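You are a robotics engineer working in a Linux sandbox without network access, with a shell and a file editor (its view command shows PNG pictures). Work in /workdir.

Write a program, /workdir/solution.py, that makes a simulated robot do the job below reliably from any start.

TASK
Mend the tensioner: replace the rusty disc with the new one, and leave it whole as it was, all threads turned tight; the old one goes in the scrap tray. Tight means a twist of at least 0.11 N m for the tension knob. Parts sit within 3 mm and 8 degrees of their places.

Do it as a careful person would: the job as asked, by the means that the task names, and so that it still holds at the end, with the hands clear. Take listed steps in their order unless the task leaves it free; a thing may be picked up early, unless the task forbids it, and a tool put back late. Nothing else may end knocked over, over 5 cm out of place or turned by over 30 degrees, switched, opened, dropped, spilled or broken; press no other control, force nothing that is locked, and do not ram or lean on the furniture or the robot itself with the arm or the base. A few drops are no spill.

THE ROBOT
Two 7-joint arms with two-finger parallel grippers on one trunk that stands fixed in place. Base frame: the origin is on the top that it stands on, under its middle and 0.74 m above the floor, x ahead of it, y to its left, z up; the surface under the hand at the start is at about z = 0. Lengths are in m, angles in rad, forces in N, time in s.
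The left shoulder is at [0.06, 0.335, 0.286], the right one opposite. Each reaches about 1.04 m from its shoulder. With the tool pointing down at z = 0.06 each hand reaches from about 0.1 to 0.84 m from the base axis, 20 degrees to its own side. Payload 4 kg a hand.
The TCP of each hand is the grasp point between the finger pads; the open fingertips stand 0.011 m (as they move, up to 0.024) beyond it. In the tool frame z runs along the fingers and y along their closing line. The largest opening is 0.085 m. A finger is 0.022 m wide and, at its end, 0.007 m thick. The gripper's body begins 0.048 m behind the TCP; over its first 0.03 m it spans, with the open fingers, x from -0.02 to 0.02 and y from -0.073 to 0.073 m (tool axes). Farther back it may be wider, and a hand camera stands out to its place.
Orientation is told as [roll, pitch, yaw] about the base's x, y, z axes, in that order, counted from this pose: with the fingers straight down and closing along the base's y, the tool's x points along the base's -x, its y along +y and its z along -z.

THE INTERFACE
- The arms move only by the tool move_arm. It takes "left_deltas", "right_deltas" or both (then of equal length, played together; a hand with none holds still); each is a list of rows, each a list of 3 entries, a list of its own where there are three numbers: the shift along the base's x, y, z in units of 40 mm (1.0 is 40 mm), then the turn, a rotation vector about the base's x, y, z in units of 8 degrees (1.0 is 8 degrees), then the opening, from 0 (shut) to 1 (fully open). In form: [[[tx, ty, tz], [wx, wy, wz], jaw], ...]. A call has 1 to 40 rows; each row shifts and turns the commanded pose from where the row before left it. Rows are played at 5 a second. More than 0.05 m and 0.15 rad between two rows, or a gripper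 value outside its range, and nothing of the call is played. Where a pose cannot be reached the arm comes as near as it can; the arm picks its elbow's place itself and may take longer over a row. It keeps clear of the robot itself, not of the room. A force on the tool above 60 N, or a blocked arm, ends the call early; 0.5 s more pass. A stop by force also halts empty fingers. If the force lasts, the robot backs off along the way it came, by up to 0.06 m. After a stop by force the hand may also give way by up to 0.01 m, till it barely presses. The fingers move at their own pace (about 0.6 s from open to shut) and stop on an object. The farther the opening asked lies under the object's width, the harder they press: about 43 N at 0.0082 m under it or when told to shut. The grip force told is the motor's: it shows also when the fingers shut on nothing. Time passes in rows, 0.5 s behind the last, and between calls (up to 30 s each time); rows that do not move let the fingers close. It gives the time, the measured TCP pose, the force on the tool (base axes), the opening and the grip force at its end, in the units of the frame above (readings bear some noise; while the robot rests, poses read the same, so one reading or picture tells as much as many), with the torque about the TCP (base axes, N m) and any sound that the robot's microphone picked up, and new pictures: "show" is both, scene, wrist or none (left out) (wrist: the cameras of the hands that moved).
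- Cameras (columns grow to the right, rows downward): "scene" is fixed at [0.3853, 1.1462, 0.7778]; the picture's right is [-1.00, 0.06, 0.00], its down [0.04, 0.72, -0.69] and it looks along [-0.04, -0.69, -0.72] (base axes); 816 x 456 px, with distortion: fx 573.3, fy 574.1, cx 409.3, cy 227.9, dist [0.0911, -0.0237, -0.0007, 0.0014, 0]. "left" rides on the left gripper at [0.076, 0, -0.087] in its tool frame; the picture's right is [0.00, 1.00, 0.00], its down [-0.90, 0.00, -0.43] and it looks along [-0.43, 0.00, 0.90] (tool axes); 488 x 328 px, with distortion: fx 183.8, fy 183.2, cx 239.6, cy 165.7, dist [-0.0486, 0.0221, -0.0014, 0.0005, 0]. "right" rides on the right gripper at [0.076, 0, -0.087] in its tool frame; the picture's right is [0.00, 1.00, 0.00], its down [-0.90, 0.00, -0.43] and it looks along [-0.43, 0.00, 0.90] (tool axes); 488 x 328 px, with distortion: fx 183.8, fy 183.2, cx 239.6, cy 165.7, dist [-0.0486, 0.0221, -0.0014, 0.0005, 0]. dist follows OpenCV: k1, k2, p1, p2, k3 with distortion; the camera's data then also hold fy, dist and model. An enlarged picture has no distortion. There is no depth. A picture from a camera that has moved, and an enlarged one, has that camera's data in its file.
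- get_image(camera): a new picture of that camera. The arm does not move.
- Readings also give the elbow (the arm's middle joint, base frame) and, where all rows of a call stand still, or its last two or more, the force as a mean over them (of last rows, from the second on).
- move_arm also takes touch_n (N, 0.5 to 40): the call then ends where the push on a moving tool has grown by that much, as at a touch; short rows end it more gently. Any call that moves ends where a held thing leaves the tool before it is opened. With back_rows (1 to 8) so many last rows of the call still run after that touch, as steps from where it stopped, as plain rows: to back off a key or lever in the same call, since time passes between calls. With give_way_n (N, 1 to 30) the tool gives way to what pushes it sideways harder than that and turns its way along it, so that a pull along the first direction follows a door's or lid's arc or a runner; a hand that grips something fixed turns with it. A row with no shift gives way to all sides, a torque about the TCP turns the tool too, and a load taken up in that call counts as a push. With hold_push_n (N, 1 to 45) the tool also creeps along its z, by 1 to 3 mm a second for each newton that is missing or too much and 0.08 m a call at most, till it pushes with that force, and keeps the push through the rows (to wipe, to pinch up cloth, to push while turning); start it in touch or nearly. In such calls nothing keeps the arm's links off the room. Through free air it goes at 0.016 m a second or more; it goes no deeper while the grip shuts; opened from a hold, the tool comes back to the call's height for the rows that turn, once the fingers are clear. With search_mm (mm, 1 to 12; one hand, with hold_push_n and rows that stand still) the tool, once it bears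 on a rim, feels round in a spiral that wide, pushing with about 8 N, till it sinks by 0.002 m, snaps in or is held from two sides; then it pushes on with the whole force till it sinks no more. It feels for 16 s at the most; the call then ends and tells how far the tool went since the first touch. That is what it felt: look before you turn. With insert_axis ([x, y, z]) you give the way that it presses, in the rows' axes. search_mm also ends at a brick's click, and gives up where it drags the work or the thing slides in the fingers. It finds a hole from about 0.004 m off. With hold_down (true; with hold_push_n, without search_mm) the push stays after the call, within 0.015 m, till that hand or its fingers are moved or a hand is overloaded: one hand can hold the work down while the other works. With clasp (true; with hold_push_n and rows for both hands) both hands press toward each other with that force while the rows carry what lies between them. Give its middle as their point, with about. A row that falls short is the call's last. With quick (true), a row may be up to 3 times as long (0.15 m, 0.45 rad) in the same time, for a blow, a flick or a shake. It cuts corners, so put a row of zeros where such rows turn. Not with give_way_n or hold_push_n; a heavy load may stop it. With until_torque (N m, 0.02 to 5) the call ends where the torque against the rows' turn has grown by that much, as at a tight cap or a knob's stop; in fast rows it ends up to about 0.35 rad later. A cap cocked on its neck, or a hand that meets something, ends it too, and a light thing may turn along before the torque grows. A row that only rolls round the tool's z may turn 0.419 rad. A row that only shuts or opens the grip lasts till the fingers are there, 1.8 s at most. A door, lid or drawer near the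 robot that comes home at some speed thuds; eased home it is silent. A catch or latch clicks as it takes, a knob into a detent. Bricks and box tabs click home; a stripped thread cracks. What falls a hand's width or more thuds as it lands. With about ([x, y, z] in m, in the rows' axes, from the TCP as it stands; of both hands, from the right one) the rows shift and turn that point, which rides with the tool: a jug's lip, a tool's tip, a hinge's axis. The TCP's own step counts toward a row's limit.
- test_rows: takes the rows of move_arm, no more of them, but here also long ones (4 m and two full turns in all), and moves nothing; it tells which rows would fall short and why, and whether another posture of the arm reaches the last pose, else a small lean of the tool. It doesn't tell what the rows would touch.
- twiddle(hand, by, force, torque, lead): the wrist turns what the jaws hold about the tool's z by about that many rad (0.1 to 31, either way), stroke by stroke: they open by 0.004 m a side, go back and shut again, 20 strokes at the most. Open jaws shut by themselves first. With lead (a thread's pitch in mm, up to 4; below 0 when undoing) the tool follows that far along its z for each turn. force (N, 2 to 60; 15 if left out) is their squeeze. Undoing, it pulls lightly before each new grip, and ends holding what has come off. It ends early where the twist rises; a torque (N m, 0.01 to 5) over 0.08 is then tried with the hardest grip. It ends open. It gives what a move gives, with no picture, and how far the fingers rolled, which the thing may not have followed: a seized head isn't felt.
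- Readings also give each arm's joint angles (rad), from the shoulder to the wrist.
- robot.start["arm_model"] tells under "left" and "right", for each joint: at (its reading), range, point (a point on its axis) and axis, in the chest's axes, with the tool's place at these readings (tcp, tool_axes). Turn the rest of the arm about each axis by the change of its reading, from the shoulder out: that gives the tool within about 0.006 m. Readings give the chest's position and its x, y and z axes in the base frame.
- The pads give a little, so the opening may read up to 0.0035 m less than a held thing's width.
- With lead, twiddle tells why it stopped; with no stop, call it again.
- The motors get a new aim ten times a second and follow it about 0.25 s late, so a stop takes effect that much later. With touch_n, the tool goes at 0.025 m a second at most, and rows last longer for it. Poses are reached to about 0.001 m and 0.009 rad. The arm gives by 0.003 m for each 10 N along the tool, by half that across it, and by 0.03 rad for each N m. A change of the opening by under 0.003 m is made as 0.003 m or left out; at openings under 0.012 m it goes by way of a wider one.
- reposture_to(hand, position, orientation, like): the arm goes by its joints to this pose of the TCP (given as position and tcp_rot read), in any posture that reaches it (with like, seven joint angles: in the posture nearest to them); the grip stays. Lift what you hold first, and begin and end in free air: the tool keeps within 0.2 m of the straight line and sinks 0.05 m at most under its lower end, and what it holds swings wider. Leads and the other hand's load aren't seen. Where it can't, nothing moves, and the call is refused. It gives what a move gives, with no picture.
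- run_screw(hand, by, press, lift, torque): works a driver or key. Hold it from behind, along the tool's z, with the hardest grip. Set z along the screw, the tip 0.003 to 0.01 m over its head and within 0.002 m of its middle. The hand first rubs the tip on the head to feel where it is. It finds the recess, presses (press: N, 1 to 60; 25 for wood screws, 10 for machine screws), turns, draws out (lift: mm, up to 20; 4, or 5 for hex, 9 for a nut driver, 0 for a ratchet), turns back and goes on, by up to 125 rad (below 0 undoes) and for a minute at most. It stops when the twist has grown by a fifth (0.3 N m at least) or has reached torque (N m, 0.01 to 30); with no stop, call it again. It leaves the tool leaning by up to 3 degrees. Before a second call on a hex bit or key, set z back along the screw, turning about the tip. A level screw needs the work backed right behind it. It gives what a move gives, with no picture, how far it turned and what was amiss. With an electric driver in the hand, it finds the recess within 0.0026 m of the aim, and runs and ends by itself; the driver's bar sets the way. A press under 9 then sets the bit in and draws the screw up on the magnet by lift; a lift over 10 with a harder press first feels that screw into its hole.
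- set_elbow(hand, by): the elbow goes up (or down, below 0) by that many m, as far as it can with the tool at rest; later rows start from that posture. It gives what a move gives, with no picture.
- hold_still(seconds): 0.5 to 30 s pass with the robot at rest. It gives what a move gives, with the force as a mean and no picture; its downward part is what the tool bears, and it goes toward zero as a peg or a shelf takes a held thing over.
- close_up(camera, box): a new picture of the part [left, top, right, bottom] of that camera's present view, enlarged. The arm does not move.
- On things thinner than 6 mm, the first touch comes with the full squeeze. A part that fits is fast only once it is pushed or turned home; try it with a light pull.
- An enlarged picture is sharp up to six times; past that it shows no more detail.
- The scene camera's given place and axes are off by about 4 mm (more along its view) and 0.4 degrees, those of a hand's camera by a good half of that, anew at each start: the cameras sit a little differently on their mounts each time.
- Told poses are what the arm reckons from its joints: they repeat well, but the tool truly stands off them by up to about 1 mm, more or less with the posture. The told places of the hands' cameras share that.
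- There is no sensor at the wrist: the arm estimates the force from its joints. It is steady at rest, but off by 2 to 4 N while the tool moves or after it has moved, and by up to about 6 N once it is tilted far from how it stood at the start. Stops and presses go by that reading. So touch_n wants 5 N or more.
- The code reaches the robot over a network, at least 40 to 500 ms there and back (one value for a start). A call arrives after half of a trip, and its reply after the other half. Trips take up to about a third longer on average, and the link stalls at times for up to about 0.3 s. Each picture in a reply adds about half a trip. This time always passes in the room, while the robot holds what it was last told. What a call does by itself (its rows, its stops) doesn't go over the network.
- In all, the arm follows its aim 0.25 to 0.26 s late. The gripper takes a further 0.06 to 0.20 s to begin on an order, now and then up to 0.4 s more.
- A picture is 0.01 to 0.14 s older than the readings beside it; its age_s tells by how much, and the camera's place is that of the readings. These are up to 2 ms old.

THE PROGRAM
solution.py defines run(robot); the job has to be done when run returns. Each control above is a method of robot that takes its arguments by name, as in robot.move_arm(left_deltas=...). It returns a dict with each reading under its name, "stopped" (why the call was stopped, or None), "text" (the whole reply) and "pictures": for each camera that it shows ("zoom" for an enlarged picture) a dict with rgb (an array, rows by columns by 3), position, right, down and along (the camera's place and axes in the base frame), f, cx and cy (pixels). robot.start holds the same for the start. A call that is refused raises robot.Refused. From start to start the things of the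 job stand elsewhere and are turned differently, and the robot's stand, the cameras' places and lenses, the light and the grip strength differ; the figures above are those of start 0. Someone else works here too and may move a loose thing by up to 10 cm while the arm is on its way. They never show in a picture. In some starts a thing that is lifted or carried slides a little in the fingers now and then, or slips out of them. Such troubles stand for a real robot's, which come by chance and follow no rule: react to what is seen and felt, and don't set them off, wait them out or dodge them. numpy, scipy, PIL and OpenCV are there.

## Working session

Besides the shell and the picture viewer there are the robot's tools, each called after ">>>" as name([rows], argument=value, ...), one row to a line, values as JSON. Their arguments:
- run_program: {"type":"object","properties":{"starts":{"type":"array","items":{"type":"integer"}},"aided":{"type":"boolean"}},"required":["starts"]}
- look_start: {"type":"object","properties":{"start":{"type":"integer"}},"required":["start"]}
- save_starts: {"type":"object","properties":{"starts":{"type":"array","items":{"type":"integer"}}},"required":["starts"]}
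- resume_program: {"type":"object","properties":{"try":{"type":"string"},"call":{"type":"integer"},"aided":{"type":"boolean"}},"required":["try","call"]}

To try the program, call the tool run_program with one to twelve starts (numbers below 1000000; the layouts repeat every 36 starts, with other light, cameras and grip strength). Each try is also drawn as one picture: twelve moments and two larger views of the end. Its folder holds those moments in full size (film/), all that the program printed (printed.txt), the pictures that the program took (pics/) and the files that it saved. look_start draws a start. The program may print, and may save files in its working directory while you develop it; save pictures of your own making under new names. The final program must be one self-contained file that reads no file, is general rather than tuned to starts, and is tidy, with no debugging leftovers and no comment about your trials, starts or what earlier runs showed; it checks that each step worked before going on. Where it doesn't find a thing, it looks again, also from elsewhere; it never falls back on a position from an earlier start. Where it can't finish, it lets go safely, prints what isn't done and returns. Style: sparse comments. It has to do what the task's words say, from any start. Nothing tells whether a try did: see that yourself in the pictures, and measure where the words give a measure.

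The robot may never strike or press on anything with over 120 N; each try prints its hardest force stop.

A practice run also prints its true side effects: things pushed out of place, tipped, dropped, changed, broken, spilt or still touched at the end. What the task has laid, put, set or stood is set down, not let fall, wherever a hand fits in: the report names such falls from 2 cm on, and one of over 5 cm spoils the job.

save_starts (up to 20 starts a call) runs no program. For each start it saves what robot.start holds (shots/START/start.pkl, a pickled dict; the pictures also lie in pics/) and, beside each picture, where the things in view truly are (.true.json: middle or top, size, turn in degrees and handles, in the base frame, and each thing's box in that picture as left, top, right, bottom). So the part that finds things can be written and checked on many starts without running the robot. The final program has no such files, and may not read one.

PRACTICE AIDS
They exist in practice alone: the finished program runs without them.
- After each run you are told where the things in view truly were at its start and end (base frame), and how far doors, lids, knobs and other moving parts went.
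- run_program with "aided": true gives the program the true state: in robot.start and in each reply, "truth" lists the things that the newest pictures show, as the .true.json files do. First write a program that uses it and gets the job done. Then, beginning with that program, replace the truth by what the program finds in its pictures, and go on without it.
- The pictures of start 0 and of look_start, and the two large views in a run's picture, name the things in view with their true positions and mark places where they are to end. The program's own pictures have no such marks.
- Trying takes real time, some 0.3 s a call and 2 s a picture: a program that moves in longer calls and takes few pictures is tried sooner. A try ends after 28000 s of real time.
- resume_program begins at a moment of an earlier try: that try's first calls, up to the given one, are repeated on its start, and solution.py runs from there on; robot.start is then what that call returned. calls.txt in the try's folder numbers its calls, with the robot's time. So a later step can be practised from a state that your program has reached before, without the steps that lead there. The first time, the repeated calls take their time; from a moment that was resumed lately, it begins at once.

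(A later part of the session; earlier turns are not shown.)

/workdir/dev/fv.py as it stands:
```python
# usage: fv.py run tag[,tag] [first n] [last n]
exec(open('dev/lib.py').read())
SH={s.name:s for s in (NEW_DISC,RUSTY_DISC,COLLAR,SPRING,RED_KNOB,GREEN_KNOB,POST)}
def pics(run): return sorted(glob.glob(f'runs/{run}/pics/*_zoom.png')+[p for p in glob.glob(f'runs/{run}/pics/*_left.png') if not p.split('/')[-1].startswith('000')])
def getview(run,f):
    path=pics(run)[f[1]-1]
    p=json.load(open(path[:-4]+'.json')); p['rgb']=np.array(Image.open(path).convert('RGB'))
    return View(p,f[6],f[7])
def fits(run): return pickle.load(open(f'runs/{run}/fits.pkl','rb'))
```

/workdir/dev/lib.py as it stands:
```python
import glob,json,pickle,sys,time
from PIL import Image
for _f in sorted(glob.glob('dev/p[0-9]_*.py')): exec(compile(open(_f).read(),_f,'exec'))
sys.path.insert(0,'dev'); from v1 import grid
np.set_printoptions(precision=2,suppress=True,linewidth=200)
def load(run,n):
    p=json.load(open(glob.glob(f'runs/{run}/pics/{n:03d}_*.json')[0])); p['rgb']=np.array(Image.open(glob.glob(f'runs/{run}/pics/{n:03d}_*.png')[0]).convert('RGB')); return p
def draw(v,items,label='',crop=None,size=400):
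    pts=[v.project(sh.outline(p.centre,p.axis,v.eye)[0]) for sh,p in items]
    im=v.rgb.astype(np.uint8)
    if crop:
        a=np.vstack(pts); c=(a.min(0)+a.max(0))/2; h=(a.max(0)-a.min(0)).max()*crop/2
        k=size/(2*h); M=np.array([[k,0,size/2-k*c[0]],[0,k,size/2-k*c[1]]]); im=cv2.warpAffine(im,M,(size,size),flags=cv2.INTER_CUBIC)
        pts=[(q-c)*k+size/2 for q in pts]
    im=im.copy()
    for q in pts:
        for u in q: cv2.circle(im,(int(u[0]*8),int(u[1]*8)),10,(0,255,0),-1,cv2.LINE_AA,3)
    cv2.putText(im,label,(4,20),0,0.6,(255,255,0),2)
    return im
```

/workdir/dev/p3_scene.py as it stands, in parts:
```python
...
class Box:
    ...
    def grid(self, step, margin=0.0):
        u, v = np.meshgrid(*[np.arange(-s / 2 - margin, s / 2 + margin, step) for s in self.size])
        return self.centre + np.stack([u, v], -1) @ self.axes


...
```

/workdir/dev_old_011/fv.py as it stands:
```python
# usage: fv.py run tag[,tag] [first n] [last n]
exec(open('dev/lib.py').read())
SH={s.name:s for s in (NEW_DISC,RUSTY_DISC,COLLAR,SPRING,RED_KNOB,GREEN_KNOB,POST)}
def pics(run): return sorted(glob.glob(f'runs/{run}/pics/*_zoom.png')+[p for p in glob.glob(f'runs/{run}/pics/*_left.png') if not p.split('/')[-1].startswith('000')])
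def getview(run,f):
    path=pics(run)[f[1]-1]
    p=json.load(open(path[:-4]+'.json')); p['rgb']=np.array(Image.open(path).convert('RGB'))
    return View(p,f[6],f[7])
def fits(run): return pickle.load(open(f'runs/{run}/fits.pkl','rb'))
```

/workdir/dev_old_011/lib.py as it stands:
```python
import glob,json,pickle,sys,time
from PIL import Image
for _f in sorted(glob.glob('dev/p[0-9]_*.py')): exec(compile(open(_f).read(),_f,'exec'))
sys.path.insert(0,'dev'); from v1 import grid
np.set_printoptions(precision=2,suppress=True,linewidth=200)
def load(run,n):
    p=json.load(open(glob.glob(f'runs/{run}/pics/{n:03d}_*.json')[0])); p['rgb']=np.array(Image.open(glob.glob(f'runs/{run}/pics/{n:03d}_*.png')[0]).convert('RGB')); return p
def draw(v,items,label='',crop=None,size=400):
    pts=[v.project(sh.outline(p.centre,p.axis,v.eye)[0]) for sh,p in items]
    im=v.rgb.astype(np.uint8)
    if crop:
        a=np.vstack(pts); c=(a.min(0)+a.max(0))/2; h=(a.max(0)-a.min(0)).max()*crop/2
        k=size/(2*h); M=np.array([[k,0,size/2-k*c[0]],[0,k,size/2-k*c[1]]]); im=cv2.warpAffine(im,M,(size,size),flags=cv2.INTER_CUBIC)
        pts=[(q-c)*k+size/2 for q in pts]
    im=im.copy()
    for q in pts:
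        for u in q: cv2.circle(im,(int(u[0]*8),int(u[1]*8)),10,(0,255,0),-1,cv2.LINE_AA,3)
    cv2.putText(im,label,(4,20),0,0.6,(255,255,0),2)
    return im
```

>>> run_program(starts=[1,21,34,10,2,3,5,6,7,8,9,11], aided=true)

```text
start 1: the program ran to its end; ended at 753 s after 265 calls; force stops 0; side effects: none; picture: runs/012_start1/film.png
truly, at the start (base frame, m): tensioner plate middle [0.416, 0.534, 0.045], turned -148.0 degrees; disc middle [0.485, 0.592, 0.026], turned -148.0 degrees; pressure collar middle [0.455, 0.549, 0.051], turned -148.0 degrees; tension spring middle [0.455, 0.549, 0.062], turned -148.0 degrees; disc middle [0.387, 0.506, 0.044], turned -148.0 degrees; pressure collar middle [0.387, 0.506, 0.051], turned -148.0 degrees; tension spring middle [0.387, 0.506, 0.062], turned -148.0 degrees; tension knob middle [0.454, 0.549, 0.078], turned -148.0 degrees; tension knob middle [0.387, 0.506, 0.078], turned -148.0 degrees; rusty disc middle [0.455, 0.549, 0.044], turned -148.0 degrees; scrap top [0.263, 0.408, 0.013], turned -144.0 degrees; tensioner leaflet middle [0.451, 0.134, 0.133], turned -133.0 degrees; repair board middle [0.369, 0.478, 0.016], turned -146.0 degrees; scrap tray middle [0.263, 0.408, 0.02], turned -144.0 degrees
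truly, at the end (base frame, m): tensioner plate middle [0.417, 0.534, 0.045], turned -148.0 degrees; disc middle [0.455, 0.548, 0.044], turned -130.0 degrees; pressure collar middle [0.456, 0.549, 0.051], turned -147.0 degrees; tension spring middle [0.456, 0.548, 0.062], turned -148.0 degrees; disc middle [0.388, 0.506, 0.044], turned -148.0 degrees; pressure collar middle [0.388, 0.506, 0.051], turned -148.0 degrees; tension spring middle [0.388, 0.506, 0.062], turned -148.0 degrees; tension knob middle [0.455, 0.549, 0.078], turned 163.0 degrees; tension knob middle [0.388, 0.506, 0.078], turned -148.0 degrees; rusty disc middle [0.262, 0.41, 0.016], turned -149.0 degrees; scrap top [0.263, 0.408, 0.013], turned -144.0 degrees; repair board middle [0.369, 0.478, 0.016], turned -146.0 degrees; scrap tray middle [0.263, 0.408, 0.02], turned -144.0 degrees; tensioner leaflet middle [0.451, 0.134, 0.133], turned -133.0 degrees
taking off the collar: it slipped out of the fingers
Done: the new disc is in, the knob is tight and the rusty disc is in the tray.

start 21: the program ran to its end; ended at 729 s after 254 calls; force stops 0; side effects: none; picture: runs/012_start21/film.png
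truly, at the start (base frame, m): tensioner plate middle [0.429, 0.548, 0.045], turned -104.0 degrees; disc middle [0.433, 0.634, 0.026], turned -133.0 degrees; pressure collar middle [0.447, 0.585, 0.051], turned -104.0 degrees; disc middle [0.428, 0.508, 0.044], turned -104.0 degrees; pressure collar middle [0.428, 0.508, 0.051], turned -104.0 degrees; tension knob middle [0.447, 0.585, 0.078], turned -104.0 degrees; tension knob middle [0.428, 0.507, 0.078], turned -104.0 degrees; rusty disc middle [0.447, 0.585, 0.044], turned -104.0 degrees; scrap top [0.324, 0.38, 0.013], turned 84.0 degrees; tensioner leaflet middle [0.412, 0.181, 0.133], turned -133.0 degrees; repair board middle [0.337, 0.502, 0.016], turned -136.0 degrees; scrap tray middle [0.324, 0.38, 0.02], turned 84.0 degrees
truly, at the end (base frame, m): tensioner plate middle [0.432, 0.546, 0.045], turned -107.0 degrees; disc middle [0.451, 0.582, 0.044], turned -86.0 degrees; pressure collar middle [0.452, 0.582, 0.051], turned -106.0 degrees; disc middle [0.428, 0.506, 0.044], turned -107.0 degrees; pressure collar middle [0.429, 0.506, 0.051], turned -107.0 degrees; tension knob middle [0.451, 0.582, 0.078], turned -159.0 degrees; tension knob middle [0.428, 0.506, 0.078], turned -106.0 degrees; rusty disc middle [0.321, 0.381, 0.016], turned -95.0 degrees; scrap top [0.324, 0.38, 0.013], turned 84.0 degrees; repair board middle [0.337, 0.502, 0.016], turned -136.0 degrees; tensioner leaflet middle [0.412, 0.181, 0.133], turned -133.0 degrees; scrap tray middle [0.324, 0.38, 0.02], turned 84.0 degrees
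Done: the new disc is in, the knob is tight and the rusty disc is in the tray.

start 34: the program ran to its end; ended at 731 s after 249 calls; force stops 0; side effects: none; picture: runs/012_start34/film.png
truly, at the start (base frame, m): tensioner plate middle [0.366, 0.583, 0.045], turned -129.0 degrees; disc middle [0.425, 0.649, 0.026], turned -135.0 degrees; pressure collar middle [0.398, 0.608, 0.051], turned -129.0 degrees; disc middle [0.348, 0.547, 0.044], turned -129.0 degrees; pressure collar middle [0.347, 0.547, 0.051], turned -129.0 degrees; tension knob middle [0.398, 0.608, 0.078], turned -129.0 degrees; tension knob middle [0.347, 0.546, 0.078], turned -129.0 degrees; rusty disc middle [0.398, 0.608, 0.044], turned -129.0 degrees; scrap top [0.185, 0.414, 0.013], turned -136.0 degrees; tensioner leaflet middle [0.387, 0.19, 0.133], turned -140.0 degrees; repair board middle [0.331, 0.516, 0.016], turned -136.0 degrees; scrap tray middle [0.185, 0.414, 0.02], turned -136.0 degrees
truly, at the end (base frame, m): tensioner plate middle [0.368, 0.583, 0.045], turned -130.0 degrees; disc middle [0.4, 0.608, 0.044], turned -106.0 degrees; pressure collar middle [0.4, 0.609, 0.051], turned -127.0 degrees; disc middle [0.348, 0.547, 0.044], turned -130.0 degrees; pressure collar middle [0.348, 0.547, 0.051], turned -130.0 degrees; tension knob middle [0.399, 0.608, 0.078], turned -153.0 degrees; tension knob middle [0.348, 0.547, 0.078], turned -130.0 degrees; rusty disc middle [0.184, 0.412, 0.016], turned -89.0 degrees; scrap top [0.185, 0.414, 0.013], turned -136.0 degrees; repair board middle [0.331, 0.516, 0.016], turned -136.0 degrees; tensioner leaflet middle [0.387, 0.19, 0.133], turned -140.0 degrees; scrap tray middle [0.185, 0.414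, 0.02], turned -136.0 degrees
Done: the new disc is in, the knob is tight and the rusty disc is in the tray.

start 10: the program ran to its end; ended at 726 s after 249 calls; force stops 0; side effects: none; picture: runs/012_start10/film.png
truly, at the start (base frame, m): tensioner plate middle [0.276, 0.535, 0.045], turned -176.0 degrees; disc middle [0.379, 0.677, 0.024], turned -130.0 degrees; pressure collar middle [0.316, 0.53, 0.051], turned -176.0 degrees; disc middle [0.237, 0.524, 0.044], turned -176.0 degrees; pressure collar middle [0.237, 0.524, 0.051], turned -176.0 degrees; tension knob middle [0.316, 0.53, 0.078], turned -176.0 degrees; tension knob middle [0.237, 0.524, 0.078], turned -176.0 degrees; rusty disc middle [0.316, 0.53, 0.044], turned -176.0 degrees; scrap top [0.165, 0.419, 0.013], turned -130.0 degrees; repair board middle [0.3, 0.535, 0.016], turned -130.0 degrees; tensioner leaflet middle [0.35, 0.165, 0.133], turned -141.0 degrees; scrap tray middle [0.165, 0.419, 0.02], turned -130.0 degrees
truly, at the end (base frame, m): tensioner plate middle [0.277, 0.534, 0.045], turned -177.0 degrees; disc middle [0.317, 0.527, 0.044], turned -130.0 degrees; pressure collar middle [0.318, 0.529, 0.051], turned 178.0 degrees; disc middle [0.238, 0.523, 0.044], turned -177.0 degrees; pressure collar middle [0.238, 0.523, 0.051], turned -177.0 degrees; tension knob middle [0.318, 0.528, 0.078], turned 147.0 degrees; tension knob middle [0.238, 0.523, 0.078], turned -177.0 degrees; rusty disc middle [0.166, 0.416, 0.016], turned -135.0 degrees; scrap top [0.165, 0.419, 0.013], turned -130.0 degrees; repair board middle [0.3, 0.535, 0.016], turned -130.0 degrees; scrap tray middle [0.165, 0.419, 0.02], turned -130.0 degrees; tensioner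 leaflet middle [0.35, 0.165, 0.133], turned -141.0 degrees
Done: the new disc is in, the knob is tight and the rusty disc is in the tray.

start 2: the program ran to its end; ended at 824 s after 250 calls; force stops 0; side effects: none; picture: runs/012_start2/film.png
truly, at the start (base frame, m): tensioner plate middle [0.35, 0.586, 0.045], turned -131.0 degrees; disc middle [0.478, 0.681, 0.024], turned -141.0 degrees; disc middle [0.33, 0.551, 0.044], turned -131.0 degrees; pressure collar middle [0.33, 0.551, 0.051], turned -131.0 degrees; tension spring middle [0.33, 0.551, 0.062], turned -131.0 degrees; tension knob middle [0.383, 0.611, 0.078], turned -131.0 degrees; tension knob middle [0.33, 0.551, 0.078], turned -131.0 degrees; rusty disc middle [0.383, 0.611, 0.044], turned -131.0 degrees; scrap top [0.218, 0.47, 0.013], turned -141.0 degrees; repair board middle [0.373, 0.557, 0.016], turned -141.0 degrees; tensioner leaflet middle [0.486, 0.289, 0.133], turned -138.0 degrees; scrap tray middle [0.218, 0.47, 0.02], turned -141.0 degrees
truly, at the end (base frame, m): tensioner plate middle [0.351, 0.586, 0.045], turned -132.0 degrees; disc middle [0.384, 0.611, 0.044], turned -142.0 degrees; pressure collar middle [0.383, 0.61, 0.051], turned -131.0 degrees; disc middle [0.33, 0.551, 0.044], turned -132.0 degrees; pressure collar middle [0.33, 0.551, 0.051], turned -132.0 degrees; tension spring middle [0.33, 0.551, 0.062], turned -132.0 degrees; tension knob middle [0.384, 0.61, 0.078], turned -156.0 degrees; tension knob middle [0.33, 0.551, 0.078], turned -132.0 degrees; rusty disc middle [0.217, 0.468, 0.016], turned -129.0 degrees; scrap top [0.218, 0.47, 0.013], turned -141.0 degrees; repair board middle [0.373, 0.557, 0.016], turned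 -141.0 degrees; scrap tray middle [0.218, 0.47, 0.02], turned -141.0 degrees; tensioner leaflet middle [0.486, 0.289, 0.133], turned -138.0 degrees
Done: the new disc is in, the knob is tight and the rusty disc is in the tray.

start 3: the program ran to its end; ended at 764 s after 250 calls; force stops 0; side effects: none; picture: runs/012_start3/film.png
truly, at the start (base frame, m): tensioner plate middle [0.386, 0.479, 0.045], turned -160.0 degrees; disc middle [0.454, 0.6, 0.024], turned -131.0 degrees; pressure collar middle [0.426, 0.485, 0.051], turned -160.0 degrees; tension spring middle [0.426, 0.485, 0.062], turned -160.0 degrees; disc middle [0.351, 0.458, 0.044], turned -160.0 degrees; pressure collar middle [0.351, 0.458, 0.051], turned -160.0 degrees; tension spring middle [0.351, 0.458, 0.062], turned -160.0 degrees; tension knob middle [0.426, 0.485, 0.078], turned -160.0 degrees; tension knob middle [0.351, 0.458, 0.078], turned -160.0 degrees; rusty disc middle [0.426, 0.485, 0.044], turned -160.0 degrees; scrap top [0.292, 0.35, 0.013], turned 121.0 degrees; tensioner leaflet middle [0.421, 0.125, 0.133], turned -132.0 degrees; repair board middle [0.372, 0.459, 0.016], turned -131.0 degrees; scrap tray middle [0.292, 0.35, 0.02], turned 121.0 degrees
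truly, at the end (base frame, m): tensioner plate middle [0.387, 0.479, 0.045], turned -160.0 degrees; disc middle [0.427, 0.485, 0.044], turned -131.0 degrees; pressure collar middle [0.427, 0.485, 0.051], turned -160.0 degrees; tension spring middle [0.427, 0.485, 0.062], turned -159.0 degrees; disc middle [0.352, 0.458, 0.044], turned -160.0 degrees; pressure collar middle [0.352, 0.458, 0.051], turned -160.0 degrees; tension spring middle [0.352, 0.458, 0.062], turned -160.0 degrees; tension knob middle [0.427, 0.485, 0.078], turned -175.0 degrees; tension knob middle [0.352, 0.458, 0.078], turned -160.0 degrees; rusty disc middle [0.292, 0.352, 0.016], turned 120.0 degrees; scrap top [0.292, 0.35, 0.013], turned 121.0 degrees; repair board middle [0.372, 0.46, 0.016], turned -131.0 degrees; tensioner leaflet middle [0.421, 0.125, 0.133], turned -132.0 degrees; scrap tray middle [0.292, 0.35, 0.02], turned 121.0 degrees
Done: the new disc is in, the knob is tight and the rusty disc is in the tray.

start 5: the program ran to its end; ended at 578 s after 221 calls; force stops 0; side effects: none; picture: runs/012_start5/film.png
truly, at the start (base frame, m): tensioner plate middle [0.316, 0.569, 0.045], turned -130.0 degrees; disc middle [0.435, 0.671, 0.024], turned -136.0 degrees; pressure collar middle [0.348, 0.595, 0.051], turned -130.0 degrees; disc middle [0.297, 0.533, 0.044], turned -130.0 degrees; pressure collar middle [0.297, 0.533, 0.051], turned -130.0 degrees; tension knob middle [0.348, 0.595, 0.078], turned -130.0 degrees; tension knob middle [0.297, 0.533, 0.078], turned -130.0 degrees; rusty disc middle [0.348, 0.595, 0.044], turned -130.0 degrees; scrap top [0.194, 0.438, 0.013], turned -136.0 degrees; tensioner leaflet middle [0.412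, 0.255, 0.133], turned -134.0 degrees; repair board middle [0.34, 0.538, 0.016], turned -136.0 degrees; scrap tray middle [0.194, 0.438, 0.02], turned -136.0 degrees
truly, at the end (base frame, m): tensioner plate middle [0.317, 0.569, 0.045], turned -130.0 degrees; disc middle [0.348, 0.595, 0.044], turned -136.0 degrees; pressure collar middle [0.378, 0.508, 0.028], turned -118.0 degrees; tension spring middle [0.378, 0.507, 0.017], turned -121.0 degrees; disc middle [0.297, 0.533, 0.044], turned -130.0 degrees; pressure collar middle [0.297, 0.533, 0.051], turned -130.0 degrees; tension knob middle [0.418, 0.558, 0.017], turned -118.0 degrees; tension knob middle [0.297, 0.533, 0.078], turned -130.0 degrees; rusty disc middle [0.194, 0.436, 0.016], turned -124.0 degrees; scrap top [0.194, 0.438, 0.013], turned -136.0 degrees; repair board middle [0.341, 0.538, 0.016], turned -136.0 degrees; tensioner leaflet middle [0.412, 0.255, 0.133], turned -134.0 degrees; scrap tray middle [0.194, 0.438, 0.02], turned -136.0 degrees
taking off the spring: it slipped out of the fingers
putting on the collar: it is no longer there
putting on the collar: it is no longer there
putting on the collar: it is no longer there
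putting on the collar: it is no longer there
putting on the collar: it is no longer there
putting on the collar: it is no longer there
Stopped, as putting on the collar failed 6 times. Not done: putting on the collar, putting on the spring, tightening the knob.

start 6: the program ran to its end; ended at 723 s after 249 calls; force stops 0; side effects: none; picture: runs/012_start6/film.png
truly, at the start (base frame, m): tensioner plate middle [0.404, 0.446, 0.045], turned -157.0 degrees; disc middle [0.508, 0.603, 0.024], turned -137.0 degrees; pressure collar middle [0.443, 0.454, 0.051], turned -157.0 degrees; tension spring middle [0.443, 0.454, 0.062], turned -157.0 degrees; disc middle [0.37, 0.423, 0.044], turned -157.0 degrees; pressure collar middle [0.37, 0.423, 0.051], turned -157.0 degrees; tension spring middle [0.37, 0.423, 0.062], turned -157.0 degrees; tension knob middle [0.443, 0.454, 0.078], turned -157.0 degrees; tension knob middle [0.37, 0.423, 0.078], turned -157.0 degrees; rusty disc middle [0.443, 0.454, 0.044], turned -157.0 degrees; scrap top [0.261, 0.376, 0.013], turned -137.0 degrees; tensioner leaflet middle [0.508, 0.191, 0.133], turned -136.0 degrees; repair board middle [0.41, 0.472, 0.016], turned -137.0 degrees; scrap tray middle [0.261, 0.376, 0.02], turned -137.0 degrees
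truly, at the end (base frame, m): tensioner plate middle [0.404, 0.446, 0.045], turned -157.0 degrees; disc middle [0.445, 0.454, 0.044], turned -138.0 degrees; pressure collar middle [0.444, 0.454, 0.051], turned -156.0 degrees; tension spring middle [0.444, 0.454, 0.062], turned -156.0 degrees; disc middle [0.371, 0.423, 0.044], turned -157.0 degrees; pressure collar middle [0.371, 0.423, 0.051], turned -157.0 degrees; tension spring middle [0.371, 0.423, 0.062], turned -157.0 degrees; tension knob middle [0.444, 0.454, 0.078], turned 173.0 degrees; tension knob middle [0.371, 0.423, 0.078], turned -157.0 degrees; rusty disc middle [0.26, 0.377, 0.016], turned -154.0 degrees; scrap top [0.261, 0.376, 0.013], turned -137.0 degrees; repair board middle [0.41, 0.472, 0.016], turned -137.0 degrees; scrap tray middle [0.261, 0.376, 0.02], turned -137.0 degrees; tensioner leaflet middle [0.508, 0.191, 0.133], turned -136.0 degrees
Done: the new disc is in, the knob is tight and the rusty disc is in the tray.

start 7: the program ran to its end; ended at 752 s after 248 calls; force stops 0; side effects: none; picture: runs/012_start7/film.png
truly, at the start (base frame, m): tensioner plate middle [0.371, 0.592, 0.045], turned -86.0 degrees; disc middle [0.422, 0.705, 0.024], turned -130.0 degrees; pressure collar middle [0.376, 0.632, 0.051], turned -86.0 degrees; disc middle [0.382, 0.552, 0.044], turned -86.0 degrees; pressure collar middle [0.382, 0.552, 0.051], turned -86.0 degrees; tension spring middle [0.382, 0.552, 0.062], turned -86.0 degrees; tension knob middle [0.376, 0.632, 0.078], turned -86.0 degrees; tension knob middle [0.382, 0.552, 0.078], turned -86.0 degrees; rusty disc middle [0.376, 0.632, 0.044], turned -86.0 degrees; scrap top [0.209, 0.447,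 0.013], turned -130.0 degrees; tensioner leaflet middle [0.443, 0.282, 0.133], turned -137.0 degrees; repair board middle [0.343, 0.563, 0.016], turned -130.0 degrees; scrap tray middle [0.209, 0.447, 0.02], turned -130.0 degrees
truly, at the end (base frame, m): tensioner plate middle [0.372, 0.592, 0.045], turned -87.0 degrees; disc middle [0.378, 0.632, 0.044], turned -143.0 degrees; pressure collar middle [0.378, 0.632, 0.051], turned -86.0 degrees; disc middle [0.382, 0.552, 0.044], turned -87.0 degrees; pressure collar middle [0.382, 0.552, 0.051], turned -87.0 degrees; tension knob middle [0.378, 0.632, 0.078], turned -106.0 degrees; tension knob middle [0.382, 0.552, 0.078], turned -87.0 degrees; rusty disc middle [0.201, 0.441, 0.016], turned -84.0 degrees; scrap top [0.209, 0.447, 0.013], turned -130.0 degrees; repair board middle [0.343, 0.563, 0.016], turned -130.0 degrees; scrap tray middle [0.209, 0.447, 0.02], turned -130.0 degrees; tensioner leaflet middle [0.443, 0.282, 0.133], turned -137.0 degrees
Done: the new disc is in, the knob is tight and the rusty disc is in the tray.

start 8: the program ran to its end; ended at 788 s after 267 calls; force stops 0; side effects: none; picture: runs/012_start8/film.png
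truly, at the start (base frame, m): tensioner plate middle [0.498, 0.537, 0.045], turned -126.0 degrees; disc middle [0.468, 0.623, 0.024], turned -131.0 degrees; pressure collar middle [0.528, 0.565, 0.051], turned -126.0 degrees; tension spring middle [0.528, 0.565, 0.062], turned -126.0 degrees; disc middle [0.481, 0.5, 0.044], turned -126.0 degrees; pressure collar middle [0.481, 0.5, 0.051], turned -126.0 degrees; tension spring middle [0.481, 0.5, 0.062], turned -126.0 degrees; tension knob middle [0.528, 0.565, 0.078], turned -126.0 degrees; tension knob middle [0.481, 0.5, 0.078], turned -126.0 degrees; rusty disc middle [0.528, 0.565, 0.044], turned -126.0 degrees; scrap top [0.352, 0.394, 0.013], turned 34.0 degrees; tensioner leaflet middle [0.48, 0.162, 0.133], turned -123.0 degrees; repair board middle [0.385, 0.483, 0.016], turned -131.0 degrees; scrap tray middle [0.352, 0.394, 0.02], turned 34.0 degrees
truly, at the end (base frame, m): tensioner plate middle [0.499, 0.536, 0.045], turned -127.0 degrees; disc middle [0.53, 0.564, 0.044], turned -132.0 degrees; pressure collar middle [0.529, 0.563, 0.051], turned -126.0 degrees; tension spring middle [0.53, 0.563, 0.062], turned -126.0 degrees; disc middle [0.482, 0.499, 0.044], turned -127.0 degrees; pressure collar middle [0.482, 0.499, 0.051], turned -127.0 degrees; tension spring middle [0.482, 0.499, 0.062], turned -127.0 degrees; tension knob middle [0.529, 0.564, 0.078], turned -144.0 degrees; tension knob middle [0.482, 0.499, 0.078], turned -126.0 degrees; rusty disc middle [0.353, 0.395, 0.016], turned -126.0 degrees; scrap top [0.352, 0.394, 0.013], turned 34.0 degrees; repair board middle [0.385, 0.483, 0.016], turned -131.0 degrees; tensioner leaflet middle [0.48, 0.162, 0.133], turned -123.0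 degrees; scrap tray middle [0.352, 0.394, 0.02], turned 34.0 degrees
tightening the knob: it is no longer there
Done: the new disc is in, the knob is tight and the rusty disc is in the tray.

start 9: the program ran to its end; ended at 806 s after 248 calls; force stops 0; side effects: none; picture: runs/012_start9/film.png
truly, at the start (base frame, m): tensioner plate middle [0.423, 0.587, 0.045], turned -125.0 degrees; disc middle [0.474, 0.717, 0.024], turned -136.0 degrees; pressure collar middle [0.453, 0.616, 0.051], turned -125.0 degrees; tension spring middle [0.453, 0.616, 0.062], turned -125.0 degrees; disc middle [0.407, 0.55, 0.044], turned -125.0 degrees; pressure collar middle [0.407, 0.55, 0.051], turned -125.0 degrees; tension spring middle [0.407, 0.55, 0.062], turned -125.0 degrees; tension knob middle [0.453, 0.616, 0.078], turned -125.0 degrees; tension knob middle [0.407, 0.55, 0.078], turned -125.0 degrees; rusty disc middle [0.453, 0.616, 0.044], turned -125.0 degrees; scrap top [0.276, 0.495, 0.013], turned 28.0 degrees; repair board middle [0.38, 0.584, 0.016], turned -136.0 degrees; tensioner leaflet middle [0.447, 0.283, 0.133], turned -140.0 degrees; scrap tray middle [0.276, 0.495, 0.02], turned 28.0 degrees
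truly, at the end (base frame, m): tensioner plate middle [0.424, 0.587, 0.045], turned -125.0 degrees; disc middle [0.454, 0.615, 0.044], turned -136.0 degrees; pressure collar middle [0.454, 0.615, 0.051], turned -122.0 degrees; tension spring middle [0.453, 0.616, 0.062], turned -124.0 degrees; disc middle [0.408, 0.55, 0.044], turned -125.0 degrees; pressure collar middle [0.408, 0.55, 0.051], turned -125.0 degrees; tension spring middle [0.408, 0.55, 0.062], turned -125.0 degrees; tension knob middle [0.454, 0.615, 0.078], turned -152.0 degrees; tension knob middle [0.408, 0.55, 0.078], turned -125.0 degrees; rusty disc middle [0.275, 0.496, 0.016], turned -124.0 degrees; scrap top [0.276, 0.496, 0.013], turned 28.0 degrees; repair board middle [0.38, 0.584, 0.016], turned -136.0 degrees; scrap tray middle [0.276, 0.496, 0.02], turned 28.0 degrees; tensioner leaflet middle [0.447, 0.283, 0.133], turned -140.0 degrees
Done: the new disc is in, the knob is tight and the rusty disc is in the tray.

start 11: the program ran to its end; ended at 846 s after 249 calls; force stops 0; side effects: none; picture: runs/012_start11/film.png
truly, at the start (base frame, m): tensioner plate middle [0.355, 0.53, 0.045], turned -108.0 degrees; disc middle [0.465, 0.642, 0.024], turned -132.0 degrees; disc middle [0.35, 0.49, 0.044], turned -108.0 degrees; pressure collar middle [0.35, 0.49, 0.051], turned -108.0 degrees; tension knob middle [0.375, 0.566, 0.078], turned -108.0 degrees; tension knob middle [0.35, 0.49, 0.078], turned -108.0 degrees; rusty disc middle [0.375, 0.566, 0.044], turned -108.0 degrees; scrap top [0.24, 0.395, 0.013], turned -132.0 degrees; tensioner leaflet middle [0.432, 0.211, 0.133], turned -135.0 degrees; repair board middle [0.38, 0.504, 0.016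], turned -132.0 degrees; scrap tray middle [0.24, 0.395, 0.02], turned -132.0 degrees
truly, at the end (base frame, m): tensioner plate middle [0.357, 0.53, 0.045], turned -109.0 degrees; disc middle [0.378, 0.565, 0.044], turned -133.0 degrees; pressure collar middle [0.377, 0.566, 0.051], turned -113.0 degrees; disc middle [0.351, 0.489, 0.044], turned -109.0 degrees; pressure collar middle [0.351, 0.489, 0.051], turned -109.0 degrees; tension knob middle [0.377, 0.565, 0.078], turned -148.0 degrees; tension knob middle [0.351, 0.489, 0.078], turned -109.0 degrees; rusty disc middle [0.239, 0.397, 0.016], turned -110.0 degrees; scrap top [0.24, 0.395, 0.013], turned -132.0 degrees; repair board middle [0.38, 0.504, 0.016], turned -132.0 degrees; tensioner leaflet middle [0.432, 0.211, 0.133], turned -135.0 degrees; scrap tray middle [0.24, 0.395, 0.02], turned -132.0 degrees
Done: the new disc is in, the knob is tight and the rusty disc is in the tray.
```

```bash
cd /workdir && sed -n '/STEP taking off the spring/,/STEP scrapping/p' runs/012_start5/dbg.txt | cut -c1-260
```

```text
 283.3 c42 STEP taking off the spring
 285.2 c43    mv [418.6 557.6 128.3] err [ 0.1 -0.4  0.3] yaw -0.80 lean 0 w 38.1 F (0 -1.6 2.4) j7 -1.29   
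 286.6 c44    mv [358.4 583.6 127.2] err [-0.2 -0.7 -0.8] yaw -0.80 lean 0 w 49.9 F (-1.6 -1.3 0.6) j7 -1.15   
 287.9 c46 #11 post post [[348.4 595.2  75. ] ax[0. 0. 1.] s0.34]  [[348.6 595.1  44. ] ax[0. 0. 1.] s0.52]
 287.9 c46 #11 seated spring [[348.3 595.4  62.7] ax[0. 0. 1.] s0.53] E[-0.7  0.4 -0.3] tilt0 0.906
 290.1 c47    mv [347.9 595.8 128.2] err [-0.4  0.4  0.2] yaw -0.80 lean 0 w 26.0 F (-2.8 0.2 0.9) j7 -1.11   
 292.2 c48    mv [348.3 595.8 101.8] err [ 0.1  0.3 -0.4] yaw -0.80 lean 0 w 26.0 F (-3 0.4 2.8) j7 -1.06 {'touch_n': 10}  
 293.6 c50 #12 near spring [[348.3 595.5  62.7] ax[0. 0. 1.] s0.46] E[-0.7  0.5 -0.3] tilt0
 295.2 c51    mv [348.1 595.6  99.7] err [-0.2  0.1 -0.3] yaw -0.80 lean 0 w 26.0 F (-0.9 -1.3 1.6) j7 -1.06   
 297.4 c52    mv [347.9 595.7  81.3] err [-0.4  0.1  0.5] yaw -0.80 lean 0 w 26.0 F (-1.9 -0.9 0.9) j7 -1.03 {'touch_n': 8}  
 298.9 c53    mv [348.  595.6  81.4] err [-0.2  0.   0.5] yaw -0.80 lean 0 w 14.1 F (-1.9 -1 1.4) j7 -1.03   
 300.2 c55 #13 near spring [[348.5 595.2  62.7] ax[0. 0. 1.] s0.40] E[ 0.5  0.2 -0.3] tilt0
 304.2 c56    mv [348.3 595.5 128.1] err [ 0.2 -0.1  0.1] yaw -0.80 lean 0 w 14.1 F (-1 -1.3 0.1) j7 -1.11 {'touch_n': 10}  
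 306.4 c57    mv [378.5 507.2 127.7] err [ 0.2 -0.4 -0.3] yaw -0.80 lean 0 w 14.1 F (-1.3 -1.3 1.5) j7 -1.34   
 307.8 c59 park [0.38 0.51 0.01] 0.999
 309.3 c60    mv [377.7 507.5 128. ] err [-0.1 -0.5  0. ] yaw -0.80 lean 0 w 14.1 F (-1.3 -1.2 -1) j7 -1.34   
 313.1 c61    mv [377.9 507.6  51.5] err [ 0.1 -0.3  8.1] yaw -0.80 lean 0 w 4.0 F (-1.2 -0.6 2.8) j7 -1.17 {'touch_n': 10} stopped in row 16 (left hand): the held thing left the tool; the commanded pose is now the 
 314.5 c62    mv [377.6 507.6  51.5] err [-0.2 -0.2  0. ] yaw -0.80 lean 0 w 24.9 F (-1.3 -0.7 2.7) j7 -1.17   
 314.5 c62 TROUBLE taking off the spring it slipped out of the fingers
 316.5 c63    mv [377.7 507.4 128.1] err [-0.1 -0.3  0.1] yaw -0.80 lean 0 w 24.9 F (-1.3 -1.4 0.5) j7 -1.34   
 317.9 c64    mv [358.5 584.7 127.4] err [-0.4  0.3 -0.6] yaw -0.80 lean 0 w 49.9 F (-0.6 -0.8 0.2) j7 -1.14   
 319.3 c66 #15 post post [[348.6 595.3  75. ] ax[0. 0. 1.] s0.40]  [[348.8 595.2  44. ] ax[0. 0. 1.] s0.53]
 319.3 c66 #15 seated spring [[346.4 593.1  62.7] ax[0. 0. 1.] s0.20] E[-31.6  86.1  45.7] tilt0 0.43
 321.9 c67    mv [338.3 539.3 300.6] err [-0.9  0.   0.6] yaw -0.80 lean 0 w 49.9 F (-1.9 -1.5 1) j7 -1.55   
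 323.2 c69 guesses spring ([[333.2 631.   29.8] ax[-0.71  0.71  0.  ] s0.57] [[282.8 569.5  29.8] ax[-0.71  0.71  0.  ] s0.57] [[311.2 603.4  29.8] ax[-0.71  0.71  0.  ] s0.57])
 331.4 c70    mv [370.8 592.2 127. ] err [-0.6  0.6 -1. ] yaw -0.80 lean 0 w 60.1 F (-1.9 -3.2 -0.1) j7 -1.16   
 334.9 c73    mv [312.2 652.9 128.2] err [-0.1  0.3  0.2] yaw -0.80 lean 0 w 60.1 F (-2.6 -1.1 2) j7 -0.955   
 336.3 c75 resting [[333.4 631.6  29.8] ax[0.63 0.77 0.  ] s0.36] leaning [[334.4 630.7  22.1] ax[0.64 0.77 0.02] s0.41]
 336.3 c75 #17 inspect spring [[333.4 631.6  29.8] ax[0.63 0.77 0.  ] s0.36]  1
 336.3 c75 #18 inspect spring [[333.4 631.6  29.8] ax[0.63 0.77 0.  ] s0.36]  1
 336.3 c75 STEP taking off the collar
 339.2 c76    mv [358.8 584.4 127.8] err [-0.3 -0.2 -0.2] yaw -0.80 lean 0 w 49.9 F (-0.3 -0.8 2.1) j7 -1.16   
 340.6 c78 #19 post post [[348.6 595.2  75. ] ax[0. 0. 1.] s0.40]  [[348.7 595.2  44. ] ax[0. 0. 1.] s0.53]
 340.6 c78 #19 seated collar [[349. 595.  51.] ax[0. 0. 1.] s0.43] E[-0.  0.  0.] tilt0 0.571
 342.8 c79    mv [349.4 595.1 128.2] err [0.4 0.1 0.2] yaw -0.80 lean 0 w 34.1 F (-1.6 -1 0.8) j7 -1.12   
 345.4 c80    mv [349.  595.3  87.3] err [-0.1  0.2  0.8] yaw -0.80 lean 0 w 34.1 F (-2 -1.5 0.3) j7 -1.04 {'touch_n': 10}  
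 346.8 c82 #20 near collar [[348.4 595.5  51. ] ax[0. 0. 1.] s0.46] E[-0.6  0.5  0. ] tilt0
 348.5 c83    mv [348.3 595.4  84.4] err [-0.1 -0.1 -0.3] yaw -0.80 lean 0 w 34.1 F (-1 -2.1 1.5) j7 -1.04   
 350.3 c84    mv [348.1 595.9  72.8] err [-0.3  0.5  0.3] yaw -0.80 lean 0 w 34.1 F (-1.6 -0.7 0.7) j7 -1.02 {'touch_n': 8}  
 352.2 c85    mv [347.9 595.2  73.2] err [-0.4 -0.4  0.6] yaw -0.80 lean 0 w 21.6 F (-0.6 -0.6 1) j7 -1.02   
 353.7 c87 #21 near collar [[348.6 594.6  51. ] ax[0. 0. 1.] s0.40] E[-0.4  0.6  0. ] tilt0
 357.8 c88    mv [348.2 595.4 128.2] err [ 0.  -0.1  0.2] yaw -0.80 lean 0 w 21.6 F (-1.2 -1.3 0.5) j7 -1.12 {'touch_n': 10}  
 360.1 c89    mv [378.1 507.7 127.6] err [-0.2  0.1 -0.4] yaw -0.80 lean 0 w 21.6 F (-2.1 -2.1 1.1) j7 -1.35   
 361.4 c91 park [0.38 0.51 0.01] 0.851
 363.0 c92    mv [377.2 509.  127.2] err [-0.4  0.7 -0.8] yaw -0.80 lean 0 w 21.6 F (-2.1 -0.9 3.4) j7 -1.34   
 367.4 c93    mv [378.2 508.4  49.3] err [ 0.7 -0.1  6.1] yaw -0.80 lean 0 w 20.9 F (-1.5 -1.8 0.9) j7 -1.17 {'touch_n': 10} stopped in row 17 (left hand): the force on the tool changed by as much as was asked; the  
 369.2 c94    mv [378.  509.1  48.1] err [0.3 0.6 4.9] yaw -0.80 lean 0 w 20.9 F (-1.4 -0.4 3) j7 -1.17 {'touch_n': 10} stopped in row 4 (left hand): the force on the tool changed by as much as was asked; the c 
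 370.9 c95    mv [378.1 509.   48.1] err [0.3 0.3 4.9] yaw -0.80 lean 0 w 20.9 F (-1.9 -1.1 1.7) j7 -1.17 {'touch_n': 10} stopped in row 3 (left hand): the force on the tool changed by as much as was asked; the c 
 372.6 c96    mv [378.3 509.2  48. ] err [ 0.4  0.4 19.3] yaw -0.80 lean 0 w 20.9 F (-2.8 -0.4 2.4) j7 -1.16 {'touch_n': 6} stopped in row 4 (left hand): the force on the tool changed by as much as was asked; the c 
 374.0 c97    mv [377.3 509.1  47.9] err [-0.7  0.2 -0.1] yaw -0.80 lean 0 w 34.1 F (-1.6 -0.4 2.2) j7 -1.17   
 375.4 c98    mv [377.3 508.8  78.1] err [-0.5 -0.2  0.1] yaw -0.80 lean 0 w 34.3 F (-2.2 0.7 0.9) j7 -1.24   
 375.4 c98 STEP scrapping the rusty disc
```

```bash
cd /workdir && grep -n -B5 -A14 'TROUBLE' runs/012_start1/dbg.txt | cut -c1-330; grep -h ' thread ' runs/012*/dbg.txt | awk '{$1="";$2="";$3="";printf "%s;",$0}'
```

```text
60- 307.2 c75    mv [455.4 547.7  72.1] err [ 0.2 -0.2 -0.4] yaw -0.98 lean 0 w 33.8 F (-0.3 -0.9 -0.8) j7 -1.17 {'touch_n': 8}  
61- 308.5 c76    mv [455.4 548.4  72.3] err [ 0.2  0.5 -0.1] yaw -0.98 lean 0 w 22.0 F (0 -0.3 -0.4) j7 -1.16   
62- 309.6 c78 #17 near collar [[454.8 548.2  51. ] ax[0. 0. 1.] s0.42] E[-0.2 -0.8  0. ] tilt0
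63- 311.4 c79    mv [455.  548.6  98.5] err [ -0.3   0.6 -29.5] yaw -0.98 lean 0 w 12.9 F (-0.6 -0.9 -0.8) j7 -1.19 {'touch_n': 10} stopped in row 7 (left hand): the held thing left the tool; the commanded pose is now the  
64- 312.3 c80    mv [454.9 548.5  98.5] err [-0.3  0.3  0. ] yaw -0.98 lean 0 w 33.8 F (-0.5 -0.6 -1) j7 -1.19   
65: 312.3 c80 TROUBLE taking off the collar it slipped out of the fingers
66- 313.3 c81    mv [455.4 548.5 128.5] err [0.3 0.2 0.5] yaw -0.98 lean 0 w 33.8 F (-0.3 -1 -2.2) j7 -1.23   
67- 314.5 c82    mv [463.1 535.5 128.3] err [-0.   0.2  0.3] yaw -0.98 lean 0 w 50.2 F (-0.9 -1.3 -1.6) j7 -1.26   
68- 315.6 c84 #18 post post [[454.9 547.8  75. ] ax[0. 0. 1.] s0.45]  [[455.3 548.   44. ] ax[0. 0. 1.] s0.49]
69- 315.6 c84 #18 seated collar [[454.4 548.2  51. ] ax[0. 0. 1.] s0.45] E[ 0.4 -0.8  0. ] tilt0 0.594
70- 317.1 c85    mv [454.1 548.2 127.9] err [-0.3 -0.  -0.1] yaw -0.98 lean 0 w 33.8 F (-0.6 -1.2 -0.5) j7 -1.23   
71- 319.4 c86    mv [453.6 548.2  86.1] err [-0.7 -0.  -0.4] yaw -0.98 lean 0 w 33.8 F (-0.2 -0.5 0.5) j7 -1.18 {'touch_n': 10}  
72- 320.5 c88 #19 near collar [[454.2 547.9  51. ] ax[0. 0. 1.] s0.50] E[ 0.2 -1.1  0. ] tilt0
73- 321.3 c89    mv [454.7 548.   84.4] err [0.5 0.1 0. ] yaw -0.98 lean 0 w 33.8 F (-1 -0.5 -0.9) j7 -1.18   
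74- 322.7 c90    mv [454.1 548.   72.3] err [-0.3  0.1 -0.2] yaw -0.98 lean 0 w 33.8 F (-0.3 -2.1 0.6) j7 -1.16 {'touch_n': 8}  
75- 324.0 c91    mv [454.2 548.1  72.3] err [-0.1  0.2 -0.1] yaw -0.98 lean 0 w 22.0 F (0.2 -1.8 1) j7 -1.16   
76- 325.1 c93 #20 near collar [[453.8 547.8  51. ] ax[0. 0. 1.] s0.43] E[-0.2 -1.2  0. ] tilt0
77- 328.5 c94    mv [454.8 548.1 128.6] err [0.5 0.1 0.6] yaw -0.98 lean 0 w 22.0 F (0.3 -0.6 -1.1) j7 -1.23 {'touch_n': 10}  
78- 330.5 c95    mv [445.5 443.  128.9] err [-0.4 -0.1  0.9] yaw -0.98 lean 0 w 22.0 F (-0.4 -0.6 -1.2) j7 -1.45   
79- 331.5 c97 park [0.45 0.44 0.01] 0.822
   {'by': -31, 'lead': -1.0, 'force': 40} [454.1 547.6 106.6] 0.0255 -12.6 it has come off its thread and is still held (fingers rolled: -12.566 strokes: 5);   0 [-0.15 -0.07 0.4 ] 39;   0 [ 0.48 0.12 -0.1 ] 33;   0 [0.01 0.08 0. ] 25;   0 [-0.4 -0.38 6.1 ] 10;   {'by': -31, 'lead': -1.0, 'force': 40} [317.4 528.5 105.9] 0.0257 -12.6 it has come off its thread and is still held (fingers rolled: -12.566 strokes: 5);   0 [-0.12 -0.2 0.1 ] 39;   0 [ 0.2 0.66 -0. ] 33;   0 [ 0.03 -0.03 0.1 ] 25;   0 [ 0.09 -0.53 6. ] 10;   {'by': -31, 'lead': -1.0, 'force': 40} [376.4 566.1 107.1] 0.0255 -12.6 it has come off its thread and is still held (fingers rolled: -12.566 strokes: 5);   0 [ 0.67 -0.05 -0.1 ] 39;   0 [ 0.58 0.04 -0.2 ] 33;   0 [0.25 0.12 0.1 ] 25;   0 [ 0.06 -0.01 5.7 ] 10;   {'by': -31, 'lead': -1.0, 'force': 40} [382.9 609.9 107.4] 0.0255 -12.6 it has come off its thread and is still held (fingers rolled: -12.566 strokes: 5);   0 [ 0.18 0.17 -0. ] 39;   0 [-0.49 -0.09 -0. ] 33;   0 [0.16 0.11 0. ] 25;   0 [0.5 0.66 5.9 ] 10;   {'by': -31, 'lead': -1.0, 'force': 40} [447.9 584.1 108.3] 0.0257 -12.6 it has come off its thread and is still held (fingers rolled: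 -12.566 strokes: 5);   0 [ 1.01 -0.68 -1.29] 39;   0 [ 0.01 0.37 -0.2 ] 33;   0 [ 0.6 -0.02 -0.2 ] 25;   0 [0.02 0.15 8.6 ] 10;   1 [-0.44 -0.39 5.8 ] 10;   {'by': -31, 'lead': -1.0, 'force': 40} [426.3 485.6 109. ] 0.0257 -12.6 it has come off its thread and is still held (fingers rolled: -12.566 strokes: 5);   0 [ 0.45 0.26 -0.3 ] 39;   0 [ 0.57 -0.45 -0.1 ] 33;   0 [ 0.02 0.19 -0.1 ] 25;   0 [ 0.89 -0.18 5.6 ] 10;   {'by': -31, 'lead': -1.0, 'force': 40} [398.1 608.1 103.7] 0.0256 -12.6 it has come off its thread and is still held (fingers rolled: -12.566 strokes: 5);   0 [-0.43 0.29 1.19] 39;   0 [-0.2 0.65 -0.1 ] 33;   0 [-0.37 0.22 0.2 ] 25;   0 [-0.64 0.15 5.8 ] 10;   {'by': -31, 'lead': -1.0, 'force': 40} [348.5 595.6 106.4] 0.0255 -12.6 it has come off its thread and is still held (fingers rolled: -12.566 strokes: 5);   0 [-0.48 0.14 -0.2 ] 39;   {'by': -31, 'lead': -1.0, 'force': 40} [443.5 453.9 106. ] 0.0257 -12.6 it has come off its thread and is still held (fingers rolled: -12.566 strokes: 5);   0 [ 0.13 0.03 -0.2 ] 39;   0 [ 0.27 -0.4 0. ] 33;   0 [ 0.32 0.16 -0.3 ] 25;   0 [0.46 0.58 5.9 ] 10;   {'by': -31, 'lead': -1.0, 'force': 40} [377.2 631.8 105.6] 0.0255 -12.6 it has come off its thread and is still held (fingers rolled: -12.566 strokes: 5);   0 [ 0.14 0.07 -0. ] 39;   0 [ 0.01 -0.07 -0.1 ] 33;   0 [ 0.16 -0.5 -0.2 ] 25;   0 [0.09 0.28 6.1 ] 10;   {'by': -31, 'lead': -1.0, 'force': 40} [529. 564.2 105.9] 0.0256 -12.6 it has come off its thread and is still held (fingers rolled: -12.566 strokes: 5);   0 [ 0.44 0.04 -0.3 ] 39;   0 [-0.26 0.24 0.1 ] 33;   0 [ 0.72 -0.47 -0.2 ] 25;   0 [-0.02 -0.16 5.8 ] 10;   {'by': -31, 'lead': -1.0, 'force': 40} [453.4 614.9 106.6] 0.0256 -12.6 it has come off its thread and is still held (fingers rolled: -12.566 strokes: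 5);   0 [ 0.06 -0.14 -0.2 ] 39;   0 [-0.52 -0.25 0.2 ] 33;   0 [-0.1 0.93 -0.1 ] 25;   0 [-0.12 0.34 6.1 ] 10;
```

```bash
cd /workdir && cat > /tmp/a.py <<'E'
exec(open('dev/fv.py').read())
P=pics('012_start5')
ims=[np.array(Image.open(P[n-1]).convert('RGB')) for n in (16,17,18,22)]
print([i.shape for i in ims])
grid(ims,2,760)
E
python3 /tmp/a.py; grep -h ' park ' runs/012*/dbg.txt | awk '{printf "%s ",$NF}'
```

```text
[(327, 488, 3), (327, 488, 3), (327, 488, 3), (327, 488, 3)]
0.876 0.984 0.822 1 1 1 1 0.999 1 1 1 0.977 1 1 1 0.976 0.999 0.986 0.995 1 1 1 0.999 0.851 1 1 1 1 1 1 1 1 1 1 1 1 
```

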